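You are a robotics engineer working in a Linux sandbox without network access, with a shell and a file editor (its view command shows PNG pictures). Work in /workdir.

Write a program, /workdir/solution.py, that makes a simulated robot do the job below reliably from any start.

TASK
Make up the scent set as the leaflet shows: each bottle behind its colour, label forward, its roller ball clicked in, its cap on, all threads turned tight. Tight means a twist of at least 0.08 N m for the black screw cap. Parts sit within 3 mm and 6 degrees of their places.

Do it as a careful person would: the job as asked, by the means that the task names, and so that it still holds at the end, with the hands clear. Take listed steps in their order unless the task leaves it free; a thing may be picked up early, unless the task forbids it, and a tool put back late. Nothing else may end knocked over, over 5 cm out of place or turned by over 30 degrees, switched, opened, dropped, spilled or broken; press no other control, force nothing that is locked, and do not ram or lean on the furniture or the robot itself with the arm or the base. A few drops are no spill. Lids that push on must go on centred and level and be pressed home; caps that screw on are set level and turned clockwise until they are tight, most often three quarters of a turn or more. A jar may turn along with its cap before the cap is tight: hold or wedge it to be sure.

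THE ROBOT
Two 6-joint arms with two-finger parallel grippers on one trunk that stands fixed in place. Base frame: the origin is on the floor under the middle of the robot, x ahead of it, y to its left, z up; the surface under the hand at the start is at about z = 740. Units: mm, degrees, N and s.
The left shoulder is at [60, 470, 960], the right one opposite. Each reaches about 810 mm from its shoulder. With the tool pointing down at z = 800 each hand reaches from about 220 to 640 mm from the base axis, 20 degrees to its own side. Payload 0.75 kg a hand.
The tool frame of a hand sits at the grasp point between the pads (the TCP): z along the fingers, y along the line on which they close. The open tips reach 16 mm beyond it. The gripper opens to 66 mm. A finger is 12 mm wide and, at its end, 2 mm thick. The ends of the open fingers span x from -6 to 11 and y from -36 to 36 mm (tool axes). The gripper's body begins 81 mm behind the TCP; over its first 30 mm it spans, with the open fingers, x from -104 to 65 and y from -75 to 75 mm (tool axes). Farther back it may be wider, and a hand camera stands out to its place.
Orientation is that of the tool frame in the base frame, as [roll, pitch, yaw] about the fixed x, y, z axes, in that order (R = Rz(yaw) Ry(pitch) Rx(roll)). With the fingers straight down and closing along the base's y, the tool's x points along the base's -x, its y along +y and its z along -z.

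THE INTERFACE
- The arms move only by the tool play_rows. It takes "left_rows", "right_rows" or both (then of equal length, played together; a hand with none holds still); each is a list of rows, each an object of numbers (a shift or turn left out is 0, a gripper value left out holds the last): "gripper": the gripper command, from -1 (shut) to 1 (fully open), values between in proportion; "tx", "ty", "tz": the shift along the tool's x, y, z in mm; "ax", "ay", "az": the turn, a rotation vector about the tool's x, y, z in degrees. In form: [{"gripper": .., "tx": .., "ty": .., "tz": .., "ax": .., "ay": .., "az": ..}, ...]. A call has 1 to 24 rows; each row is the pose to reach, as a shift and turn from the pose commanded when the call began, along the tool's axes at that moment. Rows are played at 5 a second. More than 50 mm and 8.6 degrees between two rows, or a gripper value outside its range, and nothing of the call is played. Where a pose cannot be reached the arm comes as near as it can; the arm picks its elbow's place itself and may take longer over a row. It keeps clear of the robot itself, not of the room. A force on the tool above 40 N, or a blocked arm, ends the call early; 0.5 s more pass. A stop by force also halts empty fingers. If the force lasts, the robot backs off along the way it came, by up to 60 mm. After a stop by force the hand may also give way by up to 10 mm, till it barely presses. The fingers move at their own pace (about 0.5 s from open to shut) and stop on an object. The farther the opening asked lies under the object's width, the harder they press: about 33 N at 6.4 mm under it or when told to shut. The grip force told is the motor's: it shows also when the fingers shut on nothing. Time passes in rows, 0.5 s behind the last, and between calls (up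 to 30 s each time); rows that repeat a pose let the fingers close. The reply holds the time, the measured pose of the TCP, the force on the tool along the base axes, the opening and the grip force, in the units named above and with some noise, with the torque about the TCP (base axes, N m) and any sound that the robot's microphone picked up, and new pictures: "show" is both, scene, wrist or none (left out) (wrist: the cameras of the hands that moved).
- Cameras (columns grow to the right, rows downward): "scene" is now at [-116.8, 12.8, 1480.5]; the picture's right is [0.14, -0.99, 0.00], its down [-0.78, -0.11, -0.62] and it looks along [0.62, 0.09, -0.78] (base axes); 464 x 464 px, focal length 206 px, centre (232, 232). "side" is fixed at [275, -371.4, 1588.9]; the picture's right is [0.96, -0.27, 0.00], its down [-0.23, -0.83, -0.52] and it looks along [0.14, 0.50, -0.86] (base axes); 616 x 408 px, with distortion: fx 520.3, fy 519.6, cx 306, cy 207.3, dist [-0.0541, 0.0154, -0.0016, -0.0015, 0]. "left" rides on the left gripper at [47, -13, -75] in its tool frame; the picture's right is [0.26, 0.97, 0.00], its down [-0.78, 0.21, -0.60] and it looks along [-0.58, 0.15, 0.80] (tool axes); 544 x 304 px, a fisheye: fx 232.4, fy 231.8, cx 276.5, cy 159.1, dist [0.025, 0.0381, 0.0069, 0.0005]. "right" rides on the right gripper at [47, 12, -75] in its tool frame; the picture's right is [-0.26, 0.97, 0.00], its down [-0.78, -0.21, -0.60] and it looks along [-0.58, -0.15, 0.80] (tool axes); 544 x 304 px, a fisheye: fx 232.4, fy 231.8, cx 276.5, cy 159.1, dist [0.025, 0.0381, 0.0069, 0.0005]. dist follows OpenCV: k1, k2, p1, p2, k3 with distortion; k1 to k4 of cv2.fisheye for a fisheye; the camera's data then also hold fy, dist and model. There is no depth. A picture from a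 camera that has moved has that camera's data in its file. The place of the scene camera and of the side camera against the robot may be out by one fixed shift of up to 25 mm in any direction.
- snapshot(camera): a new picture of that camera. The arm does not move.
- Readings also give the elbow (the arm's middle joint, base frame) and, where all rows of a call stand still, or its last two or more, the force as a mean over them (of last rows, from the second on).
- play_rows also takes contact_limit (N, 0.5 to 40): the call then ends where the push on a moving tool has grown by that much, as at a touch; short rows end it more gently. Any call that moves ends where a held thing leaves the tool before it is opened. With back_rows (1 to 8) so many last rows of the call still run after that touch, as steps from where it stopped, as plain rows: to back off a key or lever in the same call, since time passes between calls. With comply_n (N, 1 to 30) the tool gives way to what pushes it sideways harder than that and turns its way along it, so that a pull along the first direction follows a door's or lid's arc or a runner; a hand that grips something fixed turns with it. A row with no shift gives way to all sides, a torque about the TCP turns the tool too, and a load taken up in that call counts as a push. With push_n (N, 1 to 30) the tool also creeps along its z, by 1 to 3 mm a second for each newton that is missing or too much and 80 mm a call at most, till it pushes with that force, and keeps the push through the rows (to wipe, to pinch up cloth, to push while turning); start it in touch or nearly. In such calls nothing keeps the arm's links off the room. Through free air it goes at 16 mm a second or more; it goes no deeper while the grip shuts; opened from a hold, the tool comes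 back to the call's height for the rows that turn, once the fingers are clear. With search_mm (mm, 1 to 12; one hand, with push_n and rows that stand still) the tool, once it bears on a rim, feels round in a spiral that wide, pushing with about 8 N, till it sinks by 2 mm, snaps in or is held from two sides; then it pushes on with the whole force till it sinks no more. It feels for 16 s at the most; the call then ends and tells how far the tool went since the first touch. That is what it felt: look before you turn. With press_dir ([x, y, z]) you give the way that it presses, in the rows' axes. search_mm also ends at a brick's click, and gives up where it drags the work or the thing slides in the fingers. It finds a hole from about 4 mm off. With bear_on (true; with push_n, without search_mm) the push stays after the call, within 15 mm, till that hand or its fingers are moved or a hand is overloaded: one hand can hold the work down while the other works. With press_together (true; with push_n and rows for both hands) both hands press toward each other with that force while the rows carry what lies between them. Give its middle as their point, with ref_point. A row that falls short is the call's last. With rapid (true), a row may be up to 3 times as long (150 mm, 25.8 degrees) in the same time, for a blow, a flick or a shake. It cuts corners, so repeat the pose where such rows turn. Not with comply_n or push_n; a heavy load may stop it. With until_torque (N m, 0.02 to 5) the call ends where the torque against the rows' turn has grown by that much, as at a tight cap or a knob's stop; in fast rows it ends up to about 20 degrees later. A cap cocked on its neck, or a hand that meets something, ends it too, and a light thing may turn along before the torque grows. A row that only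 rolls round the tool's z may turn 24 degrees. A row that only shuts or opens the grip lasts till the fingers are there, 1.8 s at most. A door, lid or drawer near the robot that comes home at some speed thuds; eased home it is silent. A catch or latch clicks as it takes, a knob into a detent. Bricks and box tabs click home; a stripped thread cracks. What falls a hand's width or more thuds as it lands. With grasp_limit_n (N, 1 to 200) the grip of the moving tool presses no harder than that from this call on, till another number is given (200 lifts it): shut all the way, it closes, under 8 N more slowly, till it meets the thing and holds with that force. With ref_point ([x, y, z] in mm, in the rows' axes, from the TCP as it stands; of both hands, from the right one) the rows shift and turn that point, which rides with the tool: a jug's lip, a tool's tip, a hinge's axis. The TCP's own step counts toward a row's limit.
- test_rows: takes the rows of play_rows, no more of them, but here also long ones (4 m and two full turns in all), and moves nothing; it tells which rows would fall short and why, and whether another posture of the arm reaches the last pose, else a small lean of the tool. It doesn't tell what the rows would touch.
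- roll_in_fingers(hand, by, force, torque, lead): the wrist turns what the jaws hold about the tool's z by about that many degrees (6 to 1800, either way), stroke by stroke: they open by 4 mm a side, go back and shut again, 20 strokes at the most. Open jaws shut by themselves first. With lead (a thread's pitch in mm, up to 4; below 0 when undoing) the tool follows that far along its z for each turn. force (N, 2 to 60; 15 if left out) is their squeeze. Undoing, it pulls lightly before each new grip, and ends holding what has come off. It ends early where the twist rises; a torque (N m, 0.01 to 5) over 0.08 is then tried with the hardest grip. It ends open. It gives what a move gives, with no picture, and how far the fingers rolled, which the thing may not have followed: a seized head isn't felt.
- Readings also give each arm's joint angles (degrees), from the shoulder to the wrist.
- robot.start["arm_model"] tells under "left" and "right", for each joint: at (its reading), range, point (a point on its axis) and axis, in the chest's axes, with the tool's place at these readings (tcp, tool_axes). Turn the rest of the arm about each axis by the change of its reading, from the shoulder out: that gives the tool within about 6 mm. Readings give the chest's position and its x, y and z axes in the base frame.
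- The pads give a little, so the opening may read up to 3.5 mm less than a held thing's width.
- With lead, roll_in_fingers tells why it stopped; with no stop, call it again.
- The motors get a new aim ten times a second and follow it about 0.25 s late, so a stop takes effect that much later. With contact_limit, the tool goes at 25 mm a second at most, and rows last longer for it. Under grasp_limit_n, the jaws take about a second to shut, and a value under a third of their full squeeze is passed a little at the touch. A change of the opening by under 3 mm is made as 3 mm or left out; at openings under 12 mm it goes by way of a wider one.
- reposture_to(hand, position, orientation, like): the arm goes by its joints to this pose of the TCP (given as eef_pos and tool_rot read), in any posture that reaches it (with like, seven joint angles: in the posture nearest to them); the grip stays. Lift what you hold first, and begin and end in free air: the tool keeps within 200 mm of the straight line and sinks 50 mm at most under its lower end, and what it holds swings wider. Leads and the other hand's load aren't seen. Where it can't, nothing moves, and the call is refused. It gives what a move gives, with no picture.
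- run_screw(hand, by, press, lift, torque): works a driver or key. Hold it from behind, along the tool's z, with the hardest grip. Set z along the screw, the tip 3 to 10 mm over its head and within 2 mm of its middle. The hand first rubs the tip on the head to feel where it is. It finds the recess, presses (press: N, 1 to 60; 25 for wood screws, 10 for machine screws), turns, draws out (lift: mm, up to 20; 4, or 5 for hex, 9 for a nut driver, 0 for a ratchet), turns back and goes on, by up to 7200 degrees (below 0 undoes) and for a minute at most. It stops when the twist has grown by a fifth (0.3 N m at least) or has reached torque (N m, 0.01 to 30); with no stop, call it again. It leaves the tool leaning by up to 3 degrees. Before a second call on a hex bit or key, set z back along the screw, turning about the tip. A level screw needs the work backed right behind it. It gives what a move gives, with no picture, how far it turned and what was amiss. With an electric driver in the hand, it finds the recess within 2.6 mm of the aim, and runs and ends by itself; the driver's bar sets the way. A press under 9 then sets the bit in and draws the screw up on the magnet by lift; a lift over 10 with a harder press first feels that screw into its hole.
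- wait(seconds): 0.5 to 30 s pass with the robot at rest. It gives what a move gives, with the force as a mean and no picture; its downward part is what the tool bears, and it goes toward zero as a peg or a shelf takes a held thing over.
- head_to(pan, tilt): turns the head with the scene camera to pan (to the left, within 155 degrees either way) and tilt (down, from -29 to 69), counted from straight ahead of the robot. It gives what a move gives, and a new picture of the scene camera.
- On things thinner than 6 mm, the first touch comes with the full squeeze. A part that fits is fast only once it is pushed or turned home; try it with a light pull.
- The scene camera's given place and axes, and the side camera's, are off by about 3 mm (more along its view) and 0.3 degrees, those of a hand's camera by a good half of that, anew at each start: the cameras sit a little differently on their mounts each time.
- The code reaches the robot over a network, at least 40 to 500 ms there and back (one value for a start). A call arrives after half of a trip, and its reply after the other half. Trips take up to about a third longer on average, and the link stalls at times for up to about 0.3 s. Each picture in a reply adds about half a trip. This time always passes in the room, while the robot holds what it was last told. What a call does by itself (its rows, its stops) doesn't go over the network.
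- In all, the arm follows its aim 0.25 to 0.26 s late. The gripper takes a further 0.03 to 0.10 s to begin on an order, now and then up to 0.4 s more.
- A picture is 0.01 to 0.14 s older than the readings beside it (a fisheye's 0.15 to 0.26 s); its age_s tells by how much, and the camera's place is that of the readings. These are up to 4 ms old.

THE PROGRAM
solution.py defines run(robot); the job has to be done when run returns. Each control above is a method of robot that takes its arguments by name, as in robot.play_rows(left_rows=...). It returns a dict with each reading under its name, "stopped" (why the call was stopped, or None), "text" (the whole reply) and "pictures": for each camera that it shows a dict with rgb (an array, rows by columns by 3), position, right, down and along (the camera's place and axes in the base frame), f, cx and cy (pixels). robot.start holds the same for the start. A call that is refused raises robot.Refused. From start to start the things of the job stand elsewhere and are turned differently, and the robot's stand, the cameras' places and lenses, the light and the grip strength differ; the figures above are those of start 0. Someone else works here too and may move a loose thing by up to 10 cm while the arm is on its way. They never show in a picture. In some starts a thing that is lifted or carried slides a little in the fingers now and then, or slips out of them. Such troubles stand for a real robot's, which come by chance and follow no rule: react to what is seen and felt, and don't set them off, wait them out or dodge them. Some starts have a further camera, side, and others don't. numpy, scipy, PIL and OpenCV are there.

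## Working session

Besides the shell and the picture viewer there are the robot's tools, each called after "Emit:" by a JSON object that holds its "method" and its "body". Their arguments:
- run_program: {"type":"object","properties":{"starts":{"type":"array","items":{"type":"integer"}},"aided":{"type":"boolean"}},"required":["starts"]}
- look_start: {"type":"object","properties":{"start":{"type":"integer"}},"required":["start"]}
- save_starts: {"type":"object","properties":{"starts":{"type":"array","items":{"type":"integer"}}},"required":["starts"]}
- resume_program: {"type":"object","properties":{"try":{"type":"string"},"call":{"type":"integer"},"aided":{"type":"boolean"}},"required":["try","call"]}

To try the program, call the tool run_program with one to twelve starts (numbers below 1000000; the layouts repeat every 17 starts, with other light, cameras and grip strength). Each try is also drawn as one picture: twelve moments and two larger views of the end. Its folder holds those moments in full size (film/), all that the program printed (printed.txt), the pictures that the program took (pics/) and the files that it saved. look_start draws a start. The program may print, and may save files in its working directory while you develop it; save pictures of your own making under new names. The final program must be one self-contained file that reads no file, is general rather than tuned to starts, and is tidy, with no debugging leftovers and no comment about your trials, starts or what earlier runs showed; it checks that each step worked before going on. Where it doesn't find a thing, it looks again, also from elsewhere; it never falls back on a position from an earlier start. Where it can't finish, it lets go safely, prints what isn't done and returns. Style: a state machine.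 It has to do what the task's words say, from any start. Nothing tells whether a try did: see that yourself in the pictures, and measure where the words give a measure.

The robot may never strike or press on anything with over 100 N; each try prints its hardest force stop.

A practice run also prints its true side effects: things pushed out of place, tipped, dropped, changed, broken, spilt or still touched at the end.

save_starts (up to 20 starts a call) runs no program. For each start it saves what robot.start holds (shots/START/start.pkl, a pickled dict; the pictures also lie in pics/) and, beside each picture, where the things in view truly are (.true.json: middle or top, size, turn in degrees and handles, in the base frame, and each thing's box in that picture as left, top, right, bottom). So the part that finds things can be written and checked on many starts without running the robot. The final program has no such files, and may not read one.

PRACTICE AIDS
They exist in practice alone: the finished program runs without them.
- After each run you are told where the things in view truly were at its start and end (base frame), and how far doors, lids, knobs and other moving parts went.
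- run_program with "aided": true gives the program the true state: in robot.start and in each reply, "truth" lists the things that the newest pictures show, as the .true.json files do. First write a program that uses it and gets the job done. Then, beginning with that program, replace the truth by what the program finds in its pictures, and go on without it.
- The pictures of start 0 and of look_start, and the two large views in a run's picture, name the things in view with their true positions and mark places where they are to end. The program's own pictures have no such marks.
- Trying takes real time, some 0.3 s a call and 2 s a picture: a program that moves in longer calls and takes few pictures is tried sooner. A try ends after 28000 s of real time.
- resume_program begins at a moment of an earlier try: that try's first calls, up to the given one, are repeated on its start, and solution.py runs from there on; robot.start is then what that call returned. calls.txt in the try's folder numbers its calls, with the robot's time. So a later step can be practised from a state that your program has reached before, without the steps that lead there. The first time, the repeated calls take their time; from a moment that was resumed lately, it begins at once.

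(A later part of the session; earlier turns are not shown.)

```bash
cd /workdir && ls && wc -l parts/*.py tools/*.py && cat parts/10_geometry.py parts/20_arm.py
```

```text
__pycache__
exp
parts
pics
runs
shots
solution.py
start0
tools
v
   106 parts/10_geometry.py
   255 parts/20_arm.py
   213 parts/30_vision.py
   174 parts/40_shapes.py
   132 parts/50_survey.py
   204 parts/55_parts.py
   214 parts/60_plan.py
   153 parts/65_hand.py
   269 parts/70_job.py
    72 tools/blk0.py
    17 tools/cal1.py
    18 tools/cal2.py
    23 tools/cal3.py
    21 tools/cal4.py
     9 tools/cal5.py
     8 tools/calls.py
    26 tools/carve.py
    23 tools/carve2.py
    24 tools/col.py
    51 tools/devhead.py
    48 tools/dimfit.py
     8 tools/drift.py
    52 tools/fingfit.py
     5 tools/jl.py
    29 tools/kin.py
    82 tools/lib.py
    14 tools/mont.py
     5 tools/resume.py
     9 tools/showlog.py
     9 tools/sub.py
    17 tools/t_find.py
    19 tools/t_ik.py
     8 tools/t_mask.py
    34 tools/t_plan.py
    17 tools/t_steps.py
    22 tools/t_survey.py
    13 tools/top.py
    31 tools/vis0.py
  2434 total
import copy
import itertools
from collections import namedtuple

import cv2
import numpy as np
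from scipy.linalg import block_diag
from scipy.spatial.transform import Rotation

# ---------------------------------------------------------------- geometry (mm and degrees)

X, Y, Z = np.eye(3)
RAD = np.pi / 180


def unit(v):
    v = np.asarray(v, float)
    return v / np.maximum(np.linalg.norm(v, axis=-1, keepdims=True), 1e-9)


def norm(v):
    return float(np.linalg.norm(v))


def wrap(angle):
    return (angle + 180) % 360 - 180


def rot(vector):
    """The rotation matrix of a rotation vector."""
    return cv2.Rodrigues(np.asarray(vector, float) * RAD)[0]


def turn_of(R):
    """The rotation vector of a rotation matrix."""
    return Rotation.from_matrix(R[:3, :3]).as_rotvec(degrees=True)


def angle_between(a, b):
    return float(np.degrees(np.arccos(np.clip(unit(a) @ unit(b), -1, 1))))


def heading_of(v):
    return float(np.degrees(np.arctan2(v[1], v[0])))


def direction(heading):
    return np.array([np.cos(heading * RAD), np.sin(heading * RAD), 0])


def pose(p=(0, 0, 0), R=np.eye(3)):
    T = np.eye(4)
    T[:3, :3], T[:3, 3] = R[:3, :3], p
    return T


def inverse(T):
    return pose(-T[:3, :3].T @ T[:3, 3], T[:3, :3].T)


def apply(T, points):
    return np.asarray(points, float) @ T[:3, :3].T + T[:3, 3]


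def shifted(T, shift):
    return pose(T[:3, 3] + shift, T)


def spun(T, angle):
    """T turned about its own z."""
    return T @ pose(R=rot(Z * angle))


def backed(T, distance):
    """T drawn back along its own z."""
    return T @ pose(-Z * distance)


def nudged(T, twist):
    """T shifted by twist[:3] and turned about its own origin by twist[3:], along the outer axes."""
    return pose(T[:3, 3] + twist[:3], rot(twist[3:]) @ T[:3, :3])


def twist_between(A, B):
    """The twist that nudges A into B."""
    return np.r_[B[:3, 3] - A[:3, 3], turn_of(B[:3, :3] @ A[:3, :3].T)]


def upright(p, yaw=0.0):
    return pose(p, rot(Z * yaw))


def tool_down(p, heading, lean=0.0):
    """A tool pose whose camera faces the heading; lean swings the fingers forward from straight down."""
    return pose(p, rot(Z * heading) @ rot(-Y * lean) @ np.diag([-1.0, 1, -1]))


def ramp(value, low, high):
    """0 at low, 1 at high, in proportion between them."""
    return np.clip((value - low) / (high - low), 0, 1)


class Trouble(Exception):
    """A step did not work out."""


# ---------------------------------------------------------------- the arms

class Arm:
    """One arm. Its joints are springs with dry friction, so the command is led ahead of each joint's aim.

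    Poses and joint angles are true ones: the readings plus the offsets that the Survey finds.
    """

    JOINTS = [0, 1, 3, 4, 5, 6]
    STIFFNESS = np.array([43, 135, 146, 10, 37, 10]) * RAD  # N m per degree
    FRICTION = np.array([0.12, 0.9, 0.28, 0.18, 0.25, 0.15])  # how far a sliding joint trails its command, in degrees
    SCATTER = np.array([0.08, 0.22, 0.3, 0.14, 0.2, 0.18])  # of where it comes to rest
    LIMITS = np.array([[-100, 120], [-60, 67], [33, 165], [-120, 120], [20, 120], [-170, 170]])
    FULL_OPENING = 66.0

    def __init__(self, robot, side):
        self.robot, self.side = robot, side
        self.sign = 1 if side == "left" else -1
        start = robot.start
        model = start["arm_model"][side]
        chest = pose(start["chest position"], np.array(start["chest axes"]).T)
        self._zero = np.array(model["at"])[self.JOINTS]
        self._points = apply(chest, np.array(model["point"])[self.JOINTS])
        self._axes = unit(np.array(model["axis"])[self.JOINTS] @ chest[:3, :3].T)
        self._tool = chest @ pose(model["tcp"], Rotation.from_matrix(np.array(model["tool_axes"]).T).as_matrix())
        self.shoulder = self._points[1]
        self.offsets = np.zeros(6)
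        self.read(start)
        self.mount = inverse(self._read_pose) @ camera_pose(start["pictures"][side])
        self.eye = self.mount.copy()
        self.balance = white_balance(start["pictures"][side])
        self.command = self.reading.copy()
        self.sag, self.friction = np.zeros(6), self.FRICTION.copy()  # a joint rests at its command - sag -+ friction
        self._doubt = np.array([np.diag([1.0, (0.25 * friction) ** 2]) for friction in self.FRICTION])
        self.opening = self.FULL_OPENING

    # kinematics

    def chain(self, q):
        """The tool pose at these joint angles, with each joint's point and axis."""
        R, p = np.eye(3), np.zeros(3)
        points, axes = np.empty((6, 3)), np.empty((6, 3))
        for i, (point, axis) in enumerate(zip(self._points, self._axes)):
            points[i], axes[i] = R @ point + p, R @ axis
            R = R @ rot(axis * (q[i] - self._zero[i]))
            p = points[i] - R @ point
        return pose(p, R) @ self._tool, points, axes

    def forward(self, q):
        return self.chain(q)[0]

    def jacobian(self, q, at=None):
        """The twist of the tool, about the TCP or the point given, for one degree of each joint."""
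        T, points, axes = self.chain(q)
        return np.r_[np.cross(axes, (T[:3, 3] if at is None else at) - points).T * RAD, axes.T]

    def refine(self, T, q):
        """The joint angles near q that give the pose T, or None."""
        q = np.array(q, float)
        for _ in range(25):
            now, points, axes = self.chain(q)
            error = twist_between(now, T)
            if norm(error) < 0.01:
                return q
            J = np.r_[np.cross(axes, now[:3, 3] - points).T * RAD, axes.T]
            step = np.linalg.solve(J.T @ J + 1e-3 * np.eye(6), J.T @ error)
            q += step * min(1, 20 / max(np.abs(step).max(), 1e-9))
        return None

    def solve(self, T):
        """The elbow-up joint angles for T, well inside the joints' ranges, or None."""
        wrist = T[:3, 3] - T[:3, 2] * norm(self._tool[:3, 3] - self._points[4]) - self.shoulder
        upper, fore = norm(self._points[2] - self._points[1]), norm(self._points[4] - self._points[2])
        span = norm(wrist)
        if not 120 < span < upper + fore - 8:
            return None
        crook = np.degrees(np.arccos(300 / upper))
        bend = np.degrees(np.arccos((span ** 2 - upper ** 2 - fore ** 2) / (2 * upper * fore)))
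        rise = np.degrees(np.arccos((span ** 2 + upper ** 2 - fore ** 2) / (2 * span * upper)))
        q = np.array([-self.sign * heading_of(wrist), angle_between(wrist, Z) - rise - crook, bend + crook, 0, 0, 0])
        _, _, axes = self.chain(q)
        along, across = -self.sign * axes[3], axes[4]
        q[3] = self.sign * np.degrees(np.arctan2(-T[:3, 2] @ across, T[:3, 2] @ np.cross(across, along)))
        q[4] = angle_between(along, T[:3, 2])
        now, _, axes = self.chain(q)
        q[5] = wrap(turn_of(T[:3, :3] @ now[:3, :3].T) @ axes[5])
        return self.within_range(self.refine(T, q))

    def within_range(self, q, slack=0.0):
        """These joint angles, or None if one of them is out of its range by more than the slack."""
        fits = q is not None and np.all((q > self.LIMITS[:, 0] - slack) & (q < self.LIMITS[:, 1] + slack))
        return q if fits else None

    # readings

    def read(self, reply):
        key = self.side + "_"
        turn = Rotation.from_euler("xyz", reply[key + "tool_rot"], degrees=True).as_matrix()
        self._read_pose = pose(reply[key + "eef_pos"], turn)
        self.reading = self.joints_for(self._read_pose, np.array(reply[key + "joint angles"])[self.JOINTS])
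        self.width, self.grip_force = reply[key + "width"], reply[key + "grasp_force"]
        self.force, self.torque = np.array(reply[key + "wrist_force"]), np.array(reply[key + "wrist_torque"])

    def joints_for(self, read_pose, near):
        q = self.refine(read_pose, near)
        return np.array(near, float) if q is None else q

    @property
    def q(self):
        return self.reading + self.offsets

    @property
    def T(self):
        return self.forward(self.q)

    @property
    def p(self):
        return self.T[:3, 3]

    def bias_for(self, force, at, torque=(0, 0, 0)):
        """How far the command has to lead the joints for the tool to exert this force at a point, and this torque."""
        return self.jacobian(self.q, at).T @ np.r_[np.asarray(force) / RAD / 1000, torque] / self.STIFFNESS

    # motion

    def play(self, commands, opening=None, **options):
        """Sends joint commands as rows. Returns the last reply; a call that ends early ends the whole play."""
        if opening is not None:
            self.opening = float(np.clip(opening, 0, self.FULL_OPENING))
        for first in range(0, len(commands), 24):
            part = commands[first:first + 24]
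            back = inverse(self.forward(self.command))
            rows = []
            for command in part:
                step = back @ self.forward(command)
                values = np.r_[step[:3, 3], turn_of(step)].tolist()
                rows.append(dict(zip(("tx", "ty", "tz", "ax", "ay", "az"), values)))
                if opening is not None:
                    rows[-1]["gripper"] = 2 * self.opening / self.FULL_OPENING - 1
            reply = self.robot.play_rows(**{self.side + "_rows": rows}, **options)
            self.read(reply)
            self.command = np.array(part[-1])
            if reply["stopped"] or "out of reach" in reply["text"]:
                self.command = self.reading.copy()
                break
        return reply

    def follow(self, path, opening=None, bias=0.0, learn=True, **options):
        """Takes the joints along a path of joint angles, leading each by its friction and by a bias."""
        start = at = self.q
        way, commands = np.zeros(6), []
        for q in np.array(path):
            moving = np.abs(q - at) > 0.02
            way, at = np.where(moving, np.sign(q - at), way), np.where(moving, q, at)
            commands.append(at - self.offsets + self.sag + way * self.friction + bias)
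        commands = self._in_short_rows(commands)
        reply = self.play(commands + commands[-1:], opening, **options)
        if learn and not reply["stopped"]:
            self._learn_friction(way, norm(self.q - start))
        return reply

    def _in_short_rows(self, commands):
        rows, last = [], self.command
        for command in commands:
            step = twist_between(self.forward(last), self.forward(command))
            count = int(max(norm(step[:3]) / 47, norm(step[3:]) / 8.2)) + 1
            rows += [last + (command - last) * (i + 1) / count for i in range(count)]
            last = command
        return rows

    def _learn_friction(self, way, travelled):
        """A Kalman step on each joint's sag and friction, which change with the posture."""
        for joint, doubt in enumerate(self._doubt):
            doubt += np.diag([1.0, 0.2 * self.FRICTION[joint]]) ** 2 * (0.015 * travelled + 0.15 * self.SCATTER[joint]) ** 2
            row = np.array([1.0, way[joint]])
            noise = self.SCATTER[joint] + (way[joint] == 0) * 3 * self.FRICTION[joint]
            gain = doubt @ row / (row @ doubt @ row + noise ** 2)
            surprise = self.command[joint] - self.reading[joint] - self.sag[joint] - way[joint] * self.friction[joint]
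            self.sag[joint] += gain[0] * surprise
            self.friction[joint] += gain[1] * surprise
            doubt -= np.outer(gain, row @ doubt)

    def line(self, goal, step=40.0, start=None):
        """The joint path of a straight move."""
        q = self.q if start is None else start
        T = self.forward(q)
        twist = twist_between(T, goal)
        count = int(max(norm(twist[:3]) / step, norm(twist[3:]) / 7.5)) + 1
        path = []
        for i in range(count):
            q = self.within_range(self.refine(nudged(T, twist * (i + 1) / count), q), slack=9)
            if q is None:
                raise Trouble(f"the {self.side} arm cannot make a straight move")
            path.append(q)
        return path

    def move(self, goal, step=40.0, opening=None, **options):
        return self.follow(self.line(goal, step), opening, **options)

    def sweep(self, start, end, step=42.0):
        """The joint path from one posture to another that sags nowhere below its lower end."""
        fine = np.linspace(start, end, 61)
        poses = [self.forward(q) for q in fine]
        path, last, floor = [], poses[0], min(poses[0][2, 3], poses[-1][2, 3])
        for q, T, after in zip(fine[1:], poses[1:], poses[2:] + [None]):
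            ahead = None if after is None else twist_between(last, after)
            if ahead is None or norm(ahead[:3]) > step or norm(ahead[3:]) > 7.8:
                raised = self.refine(shifted(T, Z * (floor - T[2, 3])), q) if T[2, 3] < floor - 1 else None
                path.append(q if raised is None else raised)
                last = T
        return path

    def settle(self, goal, point, within, height, tries=8):
        """Brings a point of the tool to where the goal pose puts it, moving as few joints as will do.

        A joint sticks and then jumps, so a small change is made with a run-up, and as often as it takes to come out right.
        """
        scale = np.array([within, within, height, 1.8, 1.8, 1.5])
        weight = np.array([4, 4, 1, 1, 1, 1])
        aim = apply(goal, point)
        for attempt in range(tries + 1):
            q, now = self.q, apply(self.T, point)
            error = np.r_[aim - now, twist_between(self.T, goal)[3:]] / scale
            if max(norm(error[:2]), abs(error[2]), norm(error[3:5]), abs(error[5])) < 1:
                return True
            J = self.jacobian(q, now) / scale[:, None]
            for joints in ([4], [0], [0, 4], [0, 1, 4], [0, 1, 2, 4], [0, 1, 2, 3, 4, 5]):
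                change = np.zeros(6)
                change[joints] = np.linalg.lstsq(J[:, joints] * weight[:, None], error * weight, rcond=None)[0]
                left = error - J @ change
                if norm(left[:2]) < 0.5 and np.abs(left).max() < 0.8:
                    break
            change *= np.abs(change) > 0.4 * self.SCATTER
            run_up = np.where(np.abs(change) < 1.5 * self.SCATTER, np.sign(change) * 2 * self.SCATTER, 0)
            if attempt < tries:
                self.follow([q - run_up] * 2 + [q + change] if run_up.any() else [q + change])
        return False

    def dipped(self, q, depth):
        """The posture that lies this much lower by the shoulder alone, which leaves the other joints undisturbed."""
        return q - np.eye(6)[1] * depth / self.jacobian(q)[2, 1]

    def rest(self, opening=None, **options):
        """Takes the strain out of the joints where they stand, and moves the fingers."""
        return self.follow([self.q], opening, learn=False, **options)

    def resync(self):
        """Makes the robot's command known again, after a call that moved it by itself. Only in free air."""
        T = self.forward(self.reading)
        angles = Rotation.from_matrix(T[:3, :3]).as_euler("xyz", degrees=True)
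        like = np.insert(self.reading, 2, 0).tolist()
        self.command = self.reading.copy()
        self.read(self.robot.reposture_to(hand=self.side, position=T[:3, 3].tolist(), orientation=angles.tolist(), like=like))
```

```bash
cd /workdir && cat parts/30_vision.py parts/40_shapes.py
```

```text
# ---------------------------------------------------------------- pictures

HUES = {"blue": (216, 17, 0.2), "green": (145, 38, 0.2), "purple": (260, 26, 0.19),  # middle, spread, least saturation
        "pink": (336, 28, 0.15), "orange": (24, 16, 0.55), "wood": (33, 16, 0.22)}
TINTS = {"like pink": (0.52, 0.32, 0.39), "like green": (0.2, 0.42, 0.27), "like purple": (0.3, 0.23, 0.45),
         "like orange": (0.57, 0.33, 0.14)}


def camera_pose(picture):
    axes = np.array([picture["right"], picture["down"], picture["along"]]).T
    return pose(picture["position"], Rotation.from_matrix(axes).as_matrix())


def white_balance(picture):
    """The gains that make the bright, nearly colourless things in a picture grey."""
    colour = cv2.GaussianBlur(picture["rgb"].astype(np.float32) / 255, (0, 0), 1.5)
    hue, saturation, value = cv2.split(cv2.cvtColor(colour, cv2.COLOR_RGB2HSV))
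    pale = (saturation < np.where(np.abs(hue - 210) < 40, 0.15, 0.28)) & (value > 0.3) & (value < 0.97)
    if pale.sum() < 300:
        return np.ones(3, np.float32)
    grey = np.median(colour[pale & (value >= np.percentile(value[pale], 85))], axis=0)
    return grey.mean() / grey


class View:
    """A picture with its camera. Cues are maps of how much each pixel looks like something."""

    def __init__(self, picture, arm=None):
        self.rgb, self.arm = picture["rgb"], arm
        self.focal = np.array([picture["f"], picture.get("fy", picture["f"])])
        self.centre = np.array([picture["cx"], picture["cy"]]) - 0.5
        self.fisheye = picture["dist"] if picture.get("model") == "fisheye" else None
        self.T = camera_pose(picture)
        colour = self.rgb.astype(np.float32) / 255 * (arm.balance if arm else white_balance(picture))
        self.linear = cv2.GaussianBlur(colour ** 2.2, (0, 0), 0.7)
        colour = cv2.GaussianBlur(colour, (0, 0), 0.9)
        self.hue, self.saturation, self.value = cv2.split(cv2.cvtColor(colour, cv2.COLOR_RGB2HSV))
        self.tones = np.log(colour + 0.1) * 1.5
        self._cues = {}
        self.free = np.zeros(self.value.shape, np.uint8)
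        self.free[3:-3, 3:-3] = 1
        if arm:
            self.reading = arm.joints_for(self.T @ inverse(arm.mount), arm.reading)
            self.width = arm.width
            self.refresh()
            self._mask_hand()
        table = (self.cue("wood") > 0.5) & (self.value > 0.15) & (self.free > 0)
        board = (self.cue("blue") > 0.5) & (self.value > 0.15) & (self.free > 0)
        levels = np.r_[self.value[table], 1.2 * self.value[board]]
        self.exposure = float(np.median(levels)) if len(levels) > 200 else 0.5

    def refresh(self):
        """Places a hand's camera by the newest calibration."""
        self.T = self.arm.forward(self.reading + self.arm.offsets) @ self.arm.eye

    def in_hand(self):
        """The same view in the tool's axes."""
        view = copy.copy(self)
        view.T = self.arm.eye
        return view

    @property
    def eye(self):
        return self.T[:3, 3]

    @property
    def tool(self):
        return self.T @ inverse(self.arm.eye)

    def _mask_hand(self):
        rim = np.zeros_like(self.free)
        cv2.circle(rim, tuple(int(c) for c in self.centre), int(1.16 * self.focal[0]), 1, -1)
        fingers = np.zeros_like(self.free)
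        for side, piece in itertools.product((-1, 1), FINGER):
            self.paint(fingers, apply(self.tool, (piece + Y * self.width / 2) * [1, side, 1]))
        self.free &= rim & ~cv2.dilate(fingers, np.ones((7, 7), np.uint8))

    def project(self, points):
        P = (points - self.eye) @ self.T[:3, :3]
        if self.fisheye is None:
            return P[..., :2] / np.maximum(P[..., 2:], 1) * self.focal + self.centre
        off_axis = np.hypot(P[..., 0], P[..., 1]) + 1e-9
        angle = np.minimum(np.arctan2(off_axis, P[..., 2]), 1.7)
        return P[..., :2] * (self._bent(angle) / off_axis)[..., None] * self.focal + self.centre

    def _bent(self, angle):
        k, square = self.fisheye, angle * angle
        return angle * (1 + square * (k[0] + square * (k[1] + square * (k[2] + square * k[3]))))

    def on_level(self, pixels, z):
        """Where the rays through these pixels meet the height z."""
        m = (np.asarray(pixels, float) - self.centre) / self.focal
        if self.fisheye is not None:
            radius = np.linalg.norm(m, axis=-1, keepdims=True) + 1e-9
            angles = np.linspace(0, 1.5, 300)
            m = m * np.tan(np.interp(radius, self._bent(angles), angles)) / radius
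        rays = np.concatenate([m, np.ones_like(m[..., :1])], -1) @ self.T[:3, :3].T
        return self.eye + rays * (z - self.eye[2]) / np.minimum(rays[..., 2:], -1e-3)

    def cue(self, name):
        if name not in self._cues:
            if name in HUES:
                middle, spread, least = HUES[name]
                cue = ramp(np.abs(wrap(self.hue - middle)), spread + 5, spread - 5)
                cue = cue * ramp(self.saturation, least - 0.06, least + 0.06) * ramp(self.value, 0.05, 0.1)
            elif name in TINTS:
                cue = -3 * np.sqrt(3) * (self.tones - np.log(np.array(TINTS[name], np.float32) + 0.1) * 1.5).std(axis=-1)
            elif name == "white":
                cue = ramp(self.saturation, 0.27, 0.15) * ramp(self.value / self.exposure, 0.45, 0.75)
            elif name == "plain":
                cue = -4 * self.saturation
            elif name == "black":
                chroma = self.saturation * self.value / self.exposure
                cue = ramp(self.value / self.exposure, 0.8, 0.6) * ramp(chroma, 0.17, 0.09)
            else:
                cue = -np.log(self.value + 0.03) * 1.5
            self._cues[name] = cue.astype(np.float32)
        return self._cues[name]

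    def sample(self, image, points):
        """The image's values at these points in the room; 0 outside the picture."""
        pixels = self.project(points).astype(np.float32)
        blend = cv2.INTER_LINEAR if image.dtype.kind == "f" else cv2.INTER_NEAREST
        values = cv2.remap(image, pixels.reshape(-1, pixels.shape[-2], 2), None, blend)
        return values.reshape(pixels.shape[:-1] + image.shape[2:])

    def paint(self, mask, corners):
        """Marks the pixels that a convex body covers."""
        points, _ = silhouette(corners, self.eye, 6.0)
        cv2.fillPoly(mask, [np.clip(self.project(points), -2000, 2000).round().astype(np.int32)], 1)

    def free_of(self, bodies):
        """The free pixels that none of these convex bodies covers."""
        covered = np.zeros_like(self.free)
        for corners in bodies:
            self.paint(covered, corners)
        return self.free & ~cv2.dilate(covered, np.ones((5, 5), np.uint8))

    def find_edges(self, points, normals, cue, reach, free):
        """Looks along each normal for the place where a cue ends.

        Returns how far off it lies in pixels, whether it could be seen, and whether it was found.
        """
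        pixel = normals * np.linalg.norm(points - self.eye, axis=1, keepdims=True) / self.focal[0]
        steps = np.arange(-reach - 2, reach + 2.01, 0.5)
        line = points[:, None] + pixel[:, None] * steps[:, None]
        visible = self.sample(free, line) > 0
        profile = self.sample(self.tones if cue == "any" else self.cue(cue), line)
        fall = (profile[:, :-8] + profile[:, 2:-6] - profile[:, 6:-2] - profile[:, 8:]) / 2
        fall = (np.linalg.norm(fall, axis=-1) if cue == "any" else fall) * (visible[:, :-8] & visible[:, 8:])
        best = np.argmax(fall * np.exp(-0.3 * (steps[4:-4] / reach) ** 2), axis=1)
        rows = np.arange(len(points))
        offset, found = steps[4:-4][best], fall[rows, best] > 0.3
        if reach <= 3:
            offset = offset + self._sharpest(points + pixel * offset[:, None], pixel)
        return offset, visible[:, len(steps) // 2], found

    def _sharpest(self, points, pixel):
        """How far from each point, to a fraction of a pixel, the colour changes fastest."""
        steps = np.arange(-2.5, 2.51, 0.5)
        line = points[:, None] + pixel[:, None] * steps[:, None]
        colours = self.sample(self.linear, line)
        slope = np.einsum("nsc,nc->ns", colours[:, 2:] - colours[:, :-2], colours[:, -2] - colours[:, 1])
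        peak, rows = np.argmax(slope[:, 1:-1], axis=1) + 1, np.arange(len(points))
        a, b, c = slope[rows, peak - 1], slope[rows, peak], slope[rows, peak + 1]
        return steps[1:-1][peak] + 0.5 * np.clip(0.5 * (a - c) / np.minimum(a - 2 * b + c, -1e-12), -1, 1)


def hull_edges(corners, eye):
    """The edges that outline a convex body as seen from the eye, with the outward normals of their sight planes."""
    rays = unit(corners - eye)
    axis = max((-Z, unit(rays.mean(0))), key=lambda a: (rays @ a).min())
    side = unit(np.cross(axis, X if abs(axis[0]) < 0.9 else Y))
    flat = np.c_[rays @ side, rays @ np.cross(axis, side)] / np.maximum(rays @ axis, 1e-3)[:, None]
    order = cv2.convexHull((flat * 1000).astype(np.float32), returnPoints=False).ravel()
    a, b = corners[order], corners[np.roll(order, -1)]
    normals = unit(np.cross(a - eye, b - eye))
    return a, b, -normals * np.sign(normals @ (corners.mean(0) - eye))[:, None]


def silhouette(corners, eye, spacing):
    """Evenly spaced points on a convex body's outline, with their outward normals."""
    a, b, normals = hull_edges(corners, eye)
    lengths = np.linalg.norm(np.cross(b - a, unit((a + b) / 2 - eye)), axis=1) + 1e-9
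    ends = np.cumsum(lengths)
    count = max(12, int(ends[-1] / spacing))
    along = (np.arange(count) + 0.5) * ends[-1] / count
    i = np.searchsorted(ends, along)
    return b[i] + (a - b)[i] * ((ends[i] - along) / lengths[i])[:, None], normals[i]


def covered_by(corners, eye, points, margin):
    """Which points lie, as seen from the eye, within a convex body's outline grown by the margin."""
    return ((points - eye) @ hull_edges(corners, eye)[2].T).max(axis=-1) < margin


def robust_step(rows, offsets, scale, covariance, moved):
    """One step of a fit with a Gaussian prior, from which the fit has moved already. Outliers are given no weight."""
    step = np.zeros(len(covariance))
    prior = np.linalg.inv(covariance)
    for width in (4, 2, 1, 1):
        weights = 1 / (1 + ((offsets - rows @ step) / (scale * width)) ** 2) ** 2 / max(scale, 0.8) ** 2
        information = prior + rows.T @ (rows * weights[:, None])
        step = np.linalg.solve(information, rows.T @ (weights * offsets) - prior @ moved)
    return step, np.linalg.inv(information)


def twist_rows(view, points, normals, origin):
    """How many pixels each edge point moves along its normal for a twist about the origin."""
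    pixels = view.focal[0] / np.linalg.norm(points - view.eye, axis=1, keepdims=True)
    return np.c_[normals, np.cross(points - origin, normals) * RAD] * pixels


# ---------------------------------------------------------------- the shapes of things

def box(length, width, bottom, top):
    return np.array([[x * length / 2, y * width / 2, z] for x in (-1, 1) for y in (-1, 1) for z in (bottom, top)])


def rounded_box(width, height, radius):
    ways = unit([way for way in itertools.product((0, 1, 2), repeat=3) if max(way) == 2])
    core = box(width - 2 * radius, width - 2 * radius, radius, height - radius)
    return np.vstack([corner + radius * ways * np.sign(corner - core.mean(0)) for corner in core])


def taper(*sections):
    return np.array([[x, y, z] for z, xs, ys in sections for x in xs for y in ys], float)


def ring(radius, z, count=24):
    angles = np.arange(count) * 2 * np.pi / count
    return np.c_[radius * np.cos(angles), radius * np.sin(angles), np.full(count, z)]


def turned(*profile):
    """The corners of a round body, from (radius, height) pairs."""
    return np.vstack([ring(radius, z) for radius, z in profile])


def rectangle(centre, a, b, spacing=3.0, corner=2.0):
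    """Points along a rectangle with the half sides a and b, short of its corners, with tangents and outward ways."""
    points, tangents, outward = [], [], []
    for along, across in ((a, b), (a, -b), (b, a), (b, -a)):
        half = norm(along) - corner
        for t in np.linspace(-half, half, max(2, round(2 * half / spacing) + 1)):
            points.append(centre + across + unit(along) * t)
            tangents.append(unit(along))
            outward.append(unit(across))
    return np.array(points), np.array(tangents), np.array(outward)


def circle(radius, z, count=24):
    outward = ring(1, 0, count)
    return ring(radius, z, count), np.cross(Z, outward), outward


class Shape:
    """Convex bodies and flat markings, each with the cue that ends at its outline."""

    def __init__(self, bodies, markings=()):
        self.bodies = bodies  # (corners, cue)
        self.markings = markings  # (points, tangents, outward ways, cue, the normal of their face)

    def corners(self, T):
        return [apply(T, corners) for corners, _ in self.bodies]

    def outlined_by(self, cue):
        return Shape([(corners, old and cue) for corners, old in self.bodies], self.markings)

    def edges(self, T, eye, spacing):
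        """The visible edges as (points, normals, cue)."""
        bodies, edges = self.corners(T), []
        for corners, (_, cue) in zip(bodies, self.bodies):
            if cue:
                points, normals = silhouette(corners, eye, spacing)
                keep = np.ones(len(points), bool)
                for other in bodies:
                    if other is not corners:
                        keep &= ~covered_by(other, eye, points, 0.3)
                edges.append((points[keep], normals[keep], cue))
        for points, tangents, outward, cue, face in self.markings:
            points = apply(T, points)
            keep = unit(eye - points) @ (T[:3, :3] @ face) > 0.25
            normals = unit(np.cross(points - eye, tangents @ T[:3, :3].T))
            normals *= np.sign(np.sum(normals * (outward @ T[:3, :3].T), axis=1, keepdims=True))
            edges.append((points[keep], normals[keep], cue))
        return [edge for edge in edges if len(edge[0])]

    def measure(self, view, T, reach, free, spacing=None, sunk=0.0):
        """The edge points that were found, their normals and offsets, and how many were in sight.

        sunk is how much of the shape's foot is hidden in a hole.
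        """
        spacing = spacing or 2.5 * norm(T[:3, 3] - view.eye) / view.focal[0]
        points, normals, offsets, in_sight = [np.empty((0, 3))], [np.empty((0, 3))], [np.empty(0)], 0
        for P, N, cue in self.edges(T, view.eye, spacing):
            offset, visible, found = view.find_edges(P, N, cue, reach, free)
            shown = (P - T[:3, 3]) @ T[:3, 2] > (sunk - 0.3 if sunk else -np.inf)
            found &= shown
            points.append(P[found])
            normals.append(N[found])
            offsets.append(offset[found])
            in_sight += int(np.sum(visible & shown | found))
        return np.vstack(points), np.vstack(normals), np.concatenate(offsets), in_sight

    def fit(self, T, sights, spread, reaches=(8, 4, 2, 2), about=None, sunk=0.0):
        """Fits the pose to the sights, each a view and its free pixels; spread is how far off T may be.

        Returns the pose and the share of the edges in sight that agree with it.
        """
        pivot = pose(T[:3, 3] if about is None else about)
        prior, change, now = np.diag(np.square(np.maximum(spread, 0.01))), np.zeros(6), T
        for reach in reaches:
            rows, offsets, in_sight = [], [], 0
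            for view, free in sights:
                points, normals, offset, count = self.measure(view, now, reach, free, sunk=sunk)
                rows.append(twist_rows(view, points, normals, pivot[:3, 3] + change[:3]))
                offsets.append(offset)
                in_sight += count
            rows, offsets = np.vstack(rows), np.concatenate(offsets)
            step, _ = robust_step(rows, offsets, reach / 4, prior, change)
            change += step
            now = nudged(pivot, change) @ inverse(pivot) @ T
        return now, np.sum(np.abs(offsets - rows @ step) < 1.2) / max(in_sight, 16)


class Solid:
    """A box with rounded upright edges, as a thing to keep clear of. Its origin lies on its z axis."""

    def __init__(self, T, length, width, bottom, top, corner=0.0):
        self.back, self.corner = inverse(T @ pose(Z * (bottom + top) / 2)), corner
        self.half = np.array([length / 2 - corner, width / 2 - corner, (top - bottom) / 2])
        self.centre, self.radius = inverse(self.back)[:3, 3], norm([length, width, top - bottom]) / 2

    def distance(self, points):
        d = np.abs(apply(self.back, points)) - self.half
        side = np.linalg.norm(np.maximum(d[..., :2], 0), axis=-1) + np.minimum(d[..., :2].max(-1), 0) - self.corner
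        return np.hypot(np.maximum(side, 0), np.maximum(d[..., 2], 0)) + np.minimum(np.maximum(side, d[..., 2]), 0)


FINGER = [taper((16, (-1.5, 8.5), (0, 2)), (-35, (-19.4, 18.9), (4.8, 23.6))),  # tool axes; y from the tip's inner face
          taper((-35, (-19.4, 18.9), (4.8, 23.6)), (-43, (-23, 25), (5.5, 27)), (-66, (-31, 29), (7, 28)))]

COLOURS = ("pink", "green", "purple", "orange")  # along the block, as the leaflet shows
TABLE_Z = 740.0
WORKPLACE = (265.0, -25.0)  # where both hands reach all of the block's pockets

BOARD_DEPTH, BOARD_LENGTH, BOARD_HEIGHT = 190.0, 600.0, 12.0
BOARD = Shape([(box(BOARD_DEPTH, BOARD_LENGTH, -BOARD_HEIGHT, 0), "blue")])  # origin on its top; x away from the robot
RACK_ON_BOARD, RACK_LENGTH, RACK_WIDTH, RACK_HEIGHT = pose([0, -180, 0]), 174.0, 30.0, 11.0

BLOCK_LENGTH, BLOCK_WIDTH, BLOCK_HEIGHT, POCKET_DEPTH = 232.0, 72.0, 34.0, 24.0
POCKETS = {colour: np.array([(i - 1.5) * 55, 9, 0]) for i, colour in enumerate(COLOURS)}
PATCHES = {colour: np.array([(i - 1.5) * 55, -22.2, 0]) for i, colour in enumerate(COLOURS)}
BLOCK = Shape([(box(BLOCK_LENGTH, BLOCK_WIDTH, -BLOCK_HEIGHT, 0), None)],  # origin on its top; its front is -y
              [(*rectangle(POCKETS[c], X * 15.05, Y * 15.05), "shade", Z) for c in COLOURS]
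              + [(*rectangle(PATCHES[c], X * 15.4, Y * 7.05, corner=4), c, Z) for c in COLOURS]
              + [(*rectangle(np.zeros(3), X * BLOCK_LENGTH / 2, Y * BLOCK_WIDTH / 2, 8), "white", Z)])


class Kind:
    """One kind of part. Its origin is the middle of its foot and its z points up its axis."""

    def __init__(self, name, shape, cue, count, height, radius, pinches, steepest, aliases):
        self.name, self.shape, self.cue, self.count = name, shape, cue, count
        self.height, self.radius = height, radius
        self.aliases = aliases  # the changes of pose that leave its outline as it is
        self.round = len(aliases) < 4
        self.pinches = pinches  # the heights at which the fingers may take it, the best first
        self.steepest = steepest  # how far the tool may lean from its axis while it is put in place


NECK_TOP, SHOULDER, PLUG = 75.0, 62.0, 8.0
BOTTLES = {c: Kind(f"{c} bottle", Shape([(rounded_box(28, SHOULDER, 3), "like " + c),  # its label is on the -y face
                                         (turned((8.5, SHOULDER), (8.5, 74.5), (8, NECK_TOP)), "like " + c)],
                                        [(*circle(5.9, NECK_TOP), "shade", Z)]),
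                   c, 1, NECK_TOP, 14.0, (46.0,), 36, [upright(np.zeros(3), yaw) for yaw in (0, 90, 180, 270)]) for c in COLOURS}
ROLLER = Kind("roller ball", Shape([(turned((4.6, 0), (5.55, 1), (5.55, PLUG)), "plain"),
                                    (turned((8, PLUG), (8, 17.6), (5, 21)), "plain"),
                                    (turned((4.6, 21), (3.5, 22.6), (2, 23.6), (0.1, 24)), None)]),
              "white", 4, 24.0, 8.0, (13.5, 15.0, 16.0), 24, [pose()])
CAP = Kind("cap", Shape([(turned((12.9, 0), (12.9, 31.8), (11.7, 33)), "black")]), "black", 4, 33.0, 12.7, (18.0,), 0,
           [pose(), pose(Z * 33, rot(Y * 180))])
LABEL_POINTS = np.array([[x, -14, z] for x in np.linspace(-8, 8, 5) for z in np.linspace(33, 53, 6)])
MOUTH_POINTS = np.vstack([ring(2.5, 0, 8), ring(5.5, 0, 16), ring(11.2, 0, 24)])  # first the opening, then its rim
```

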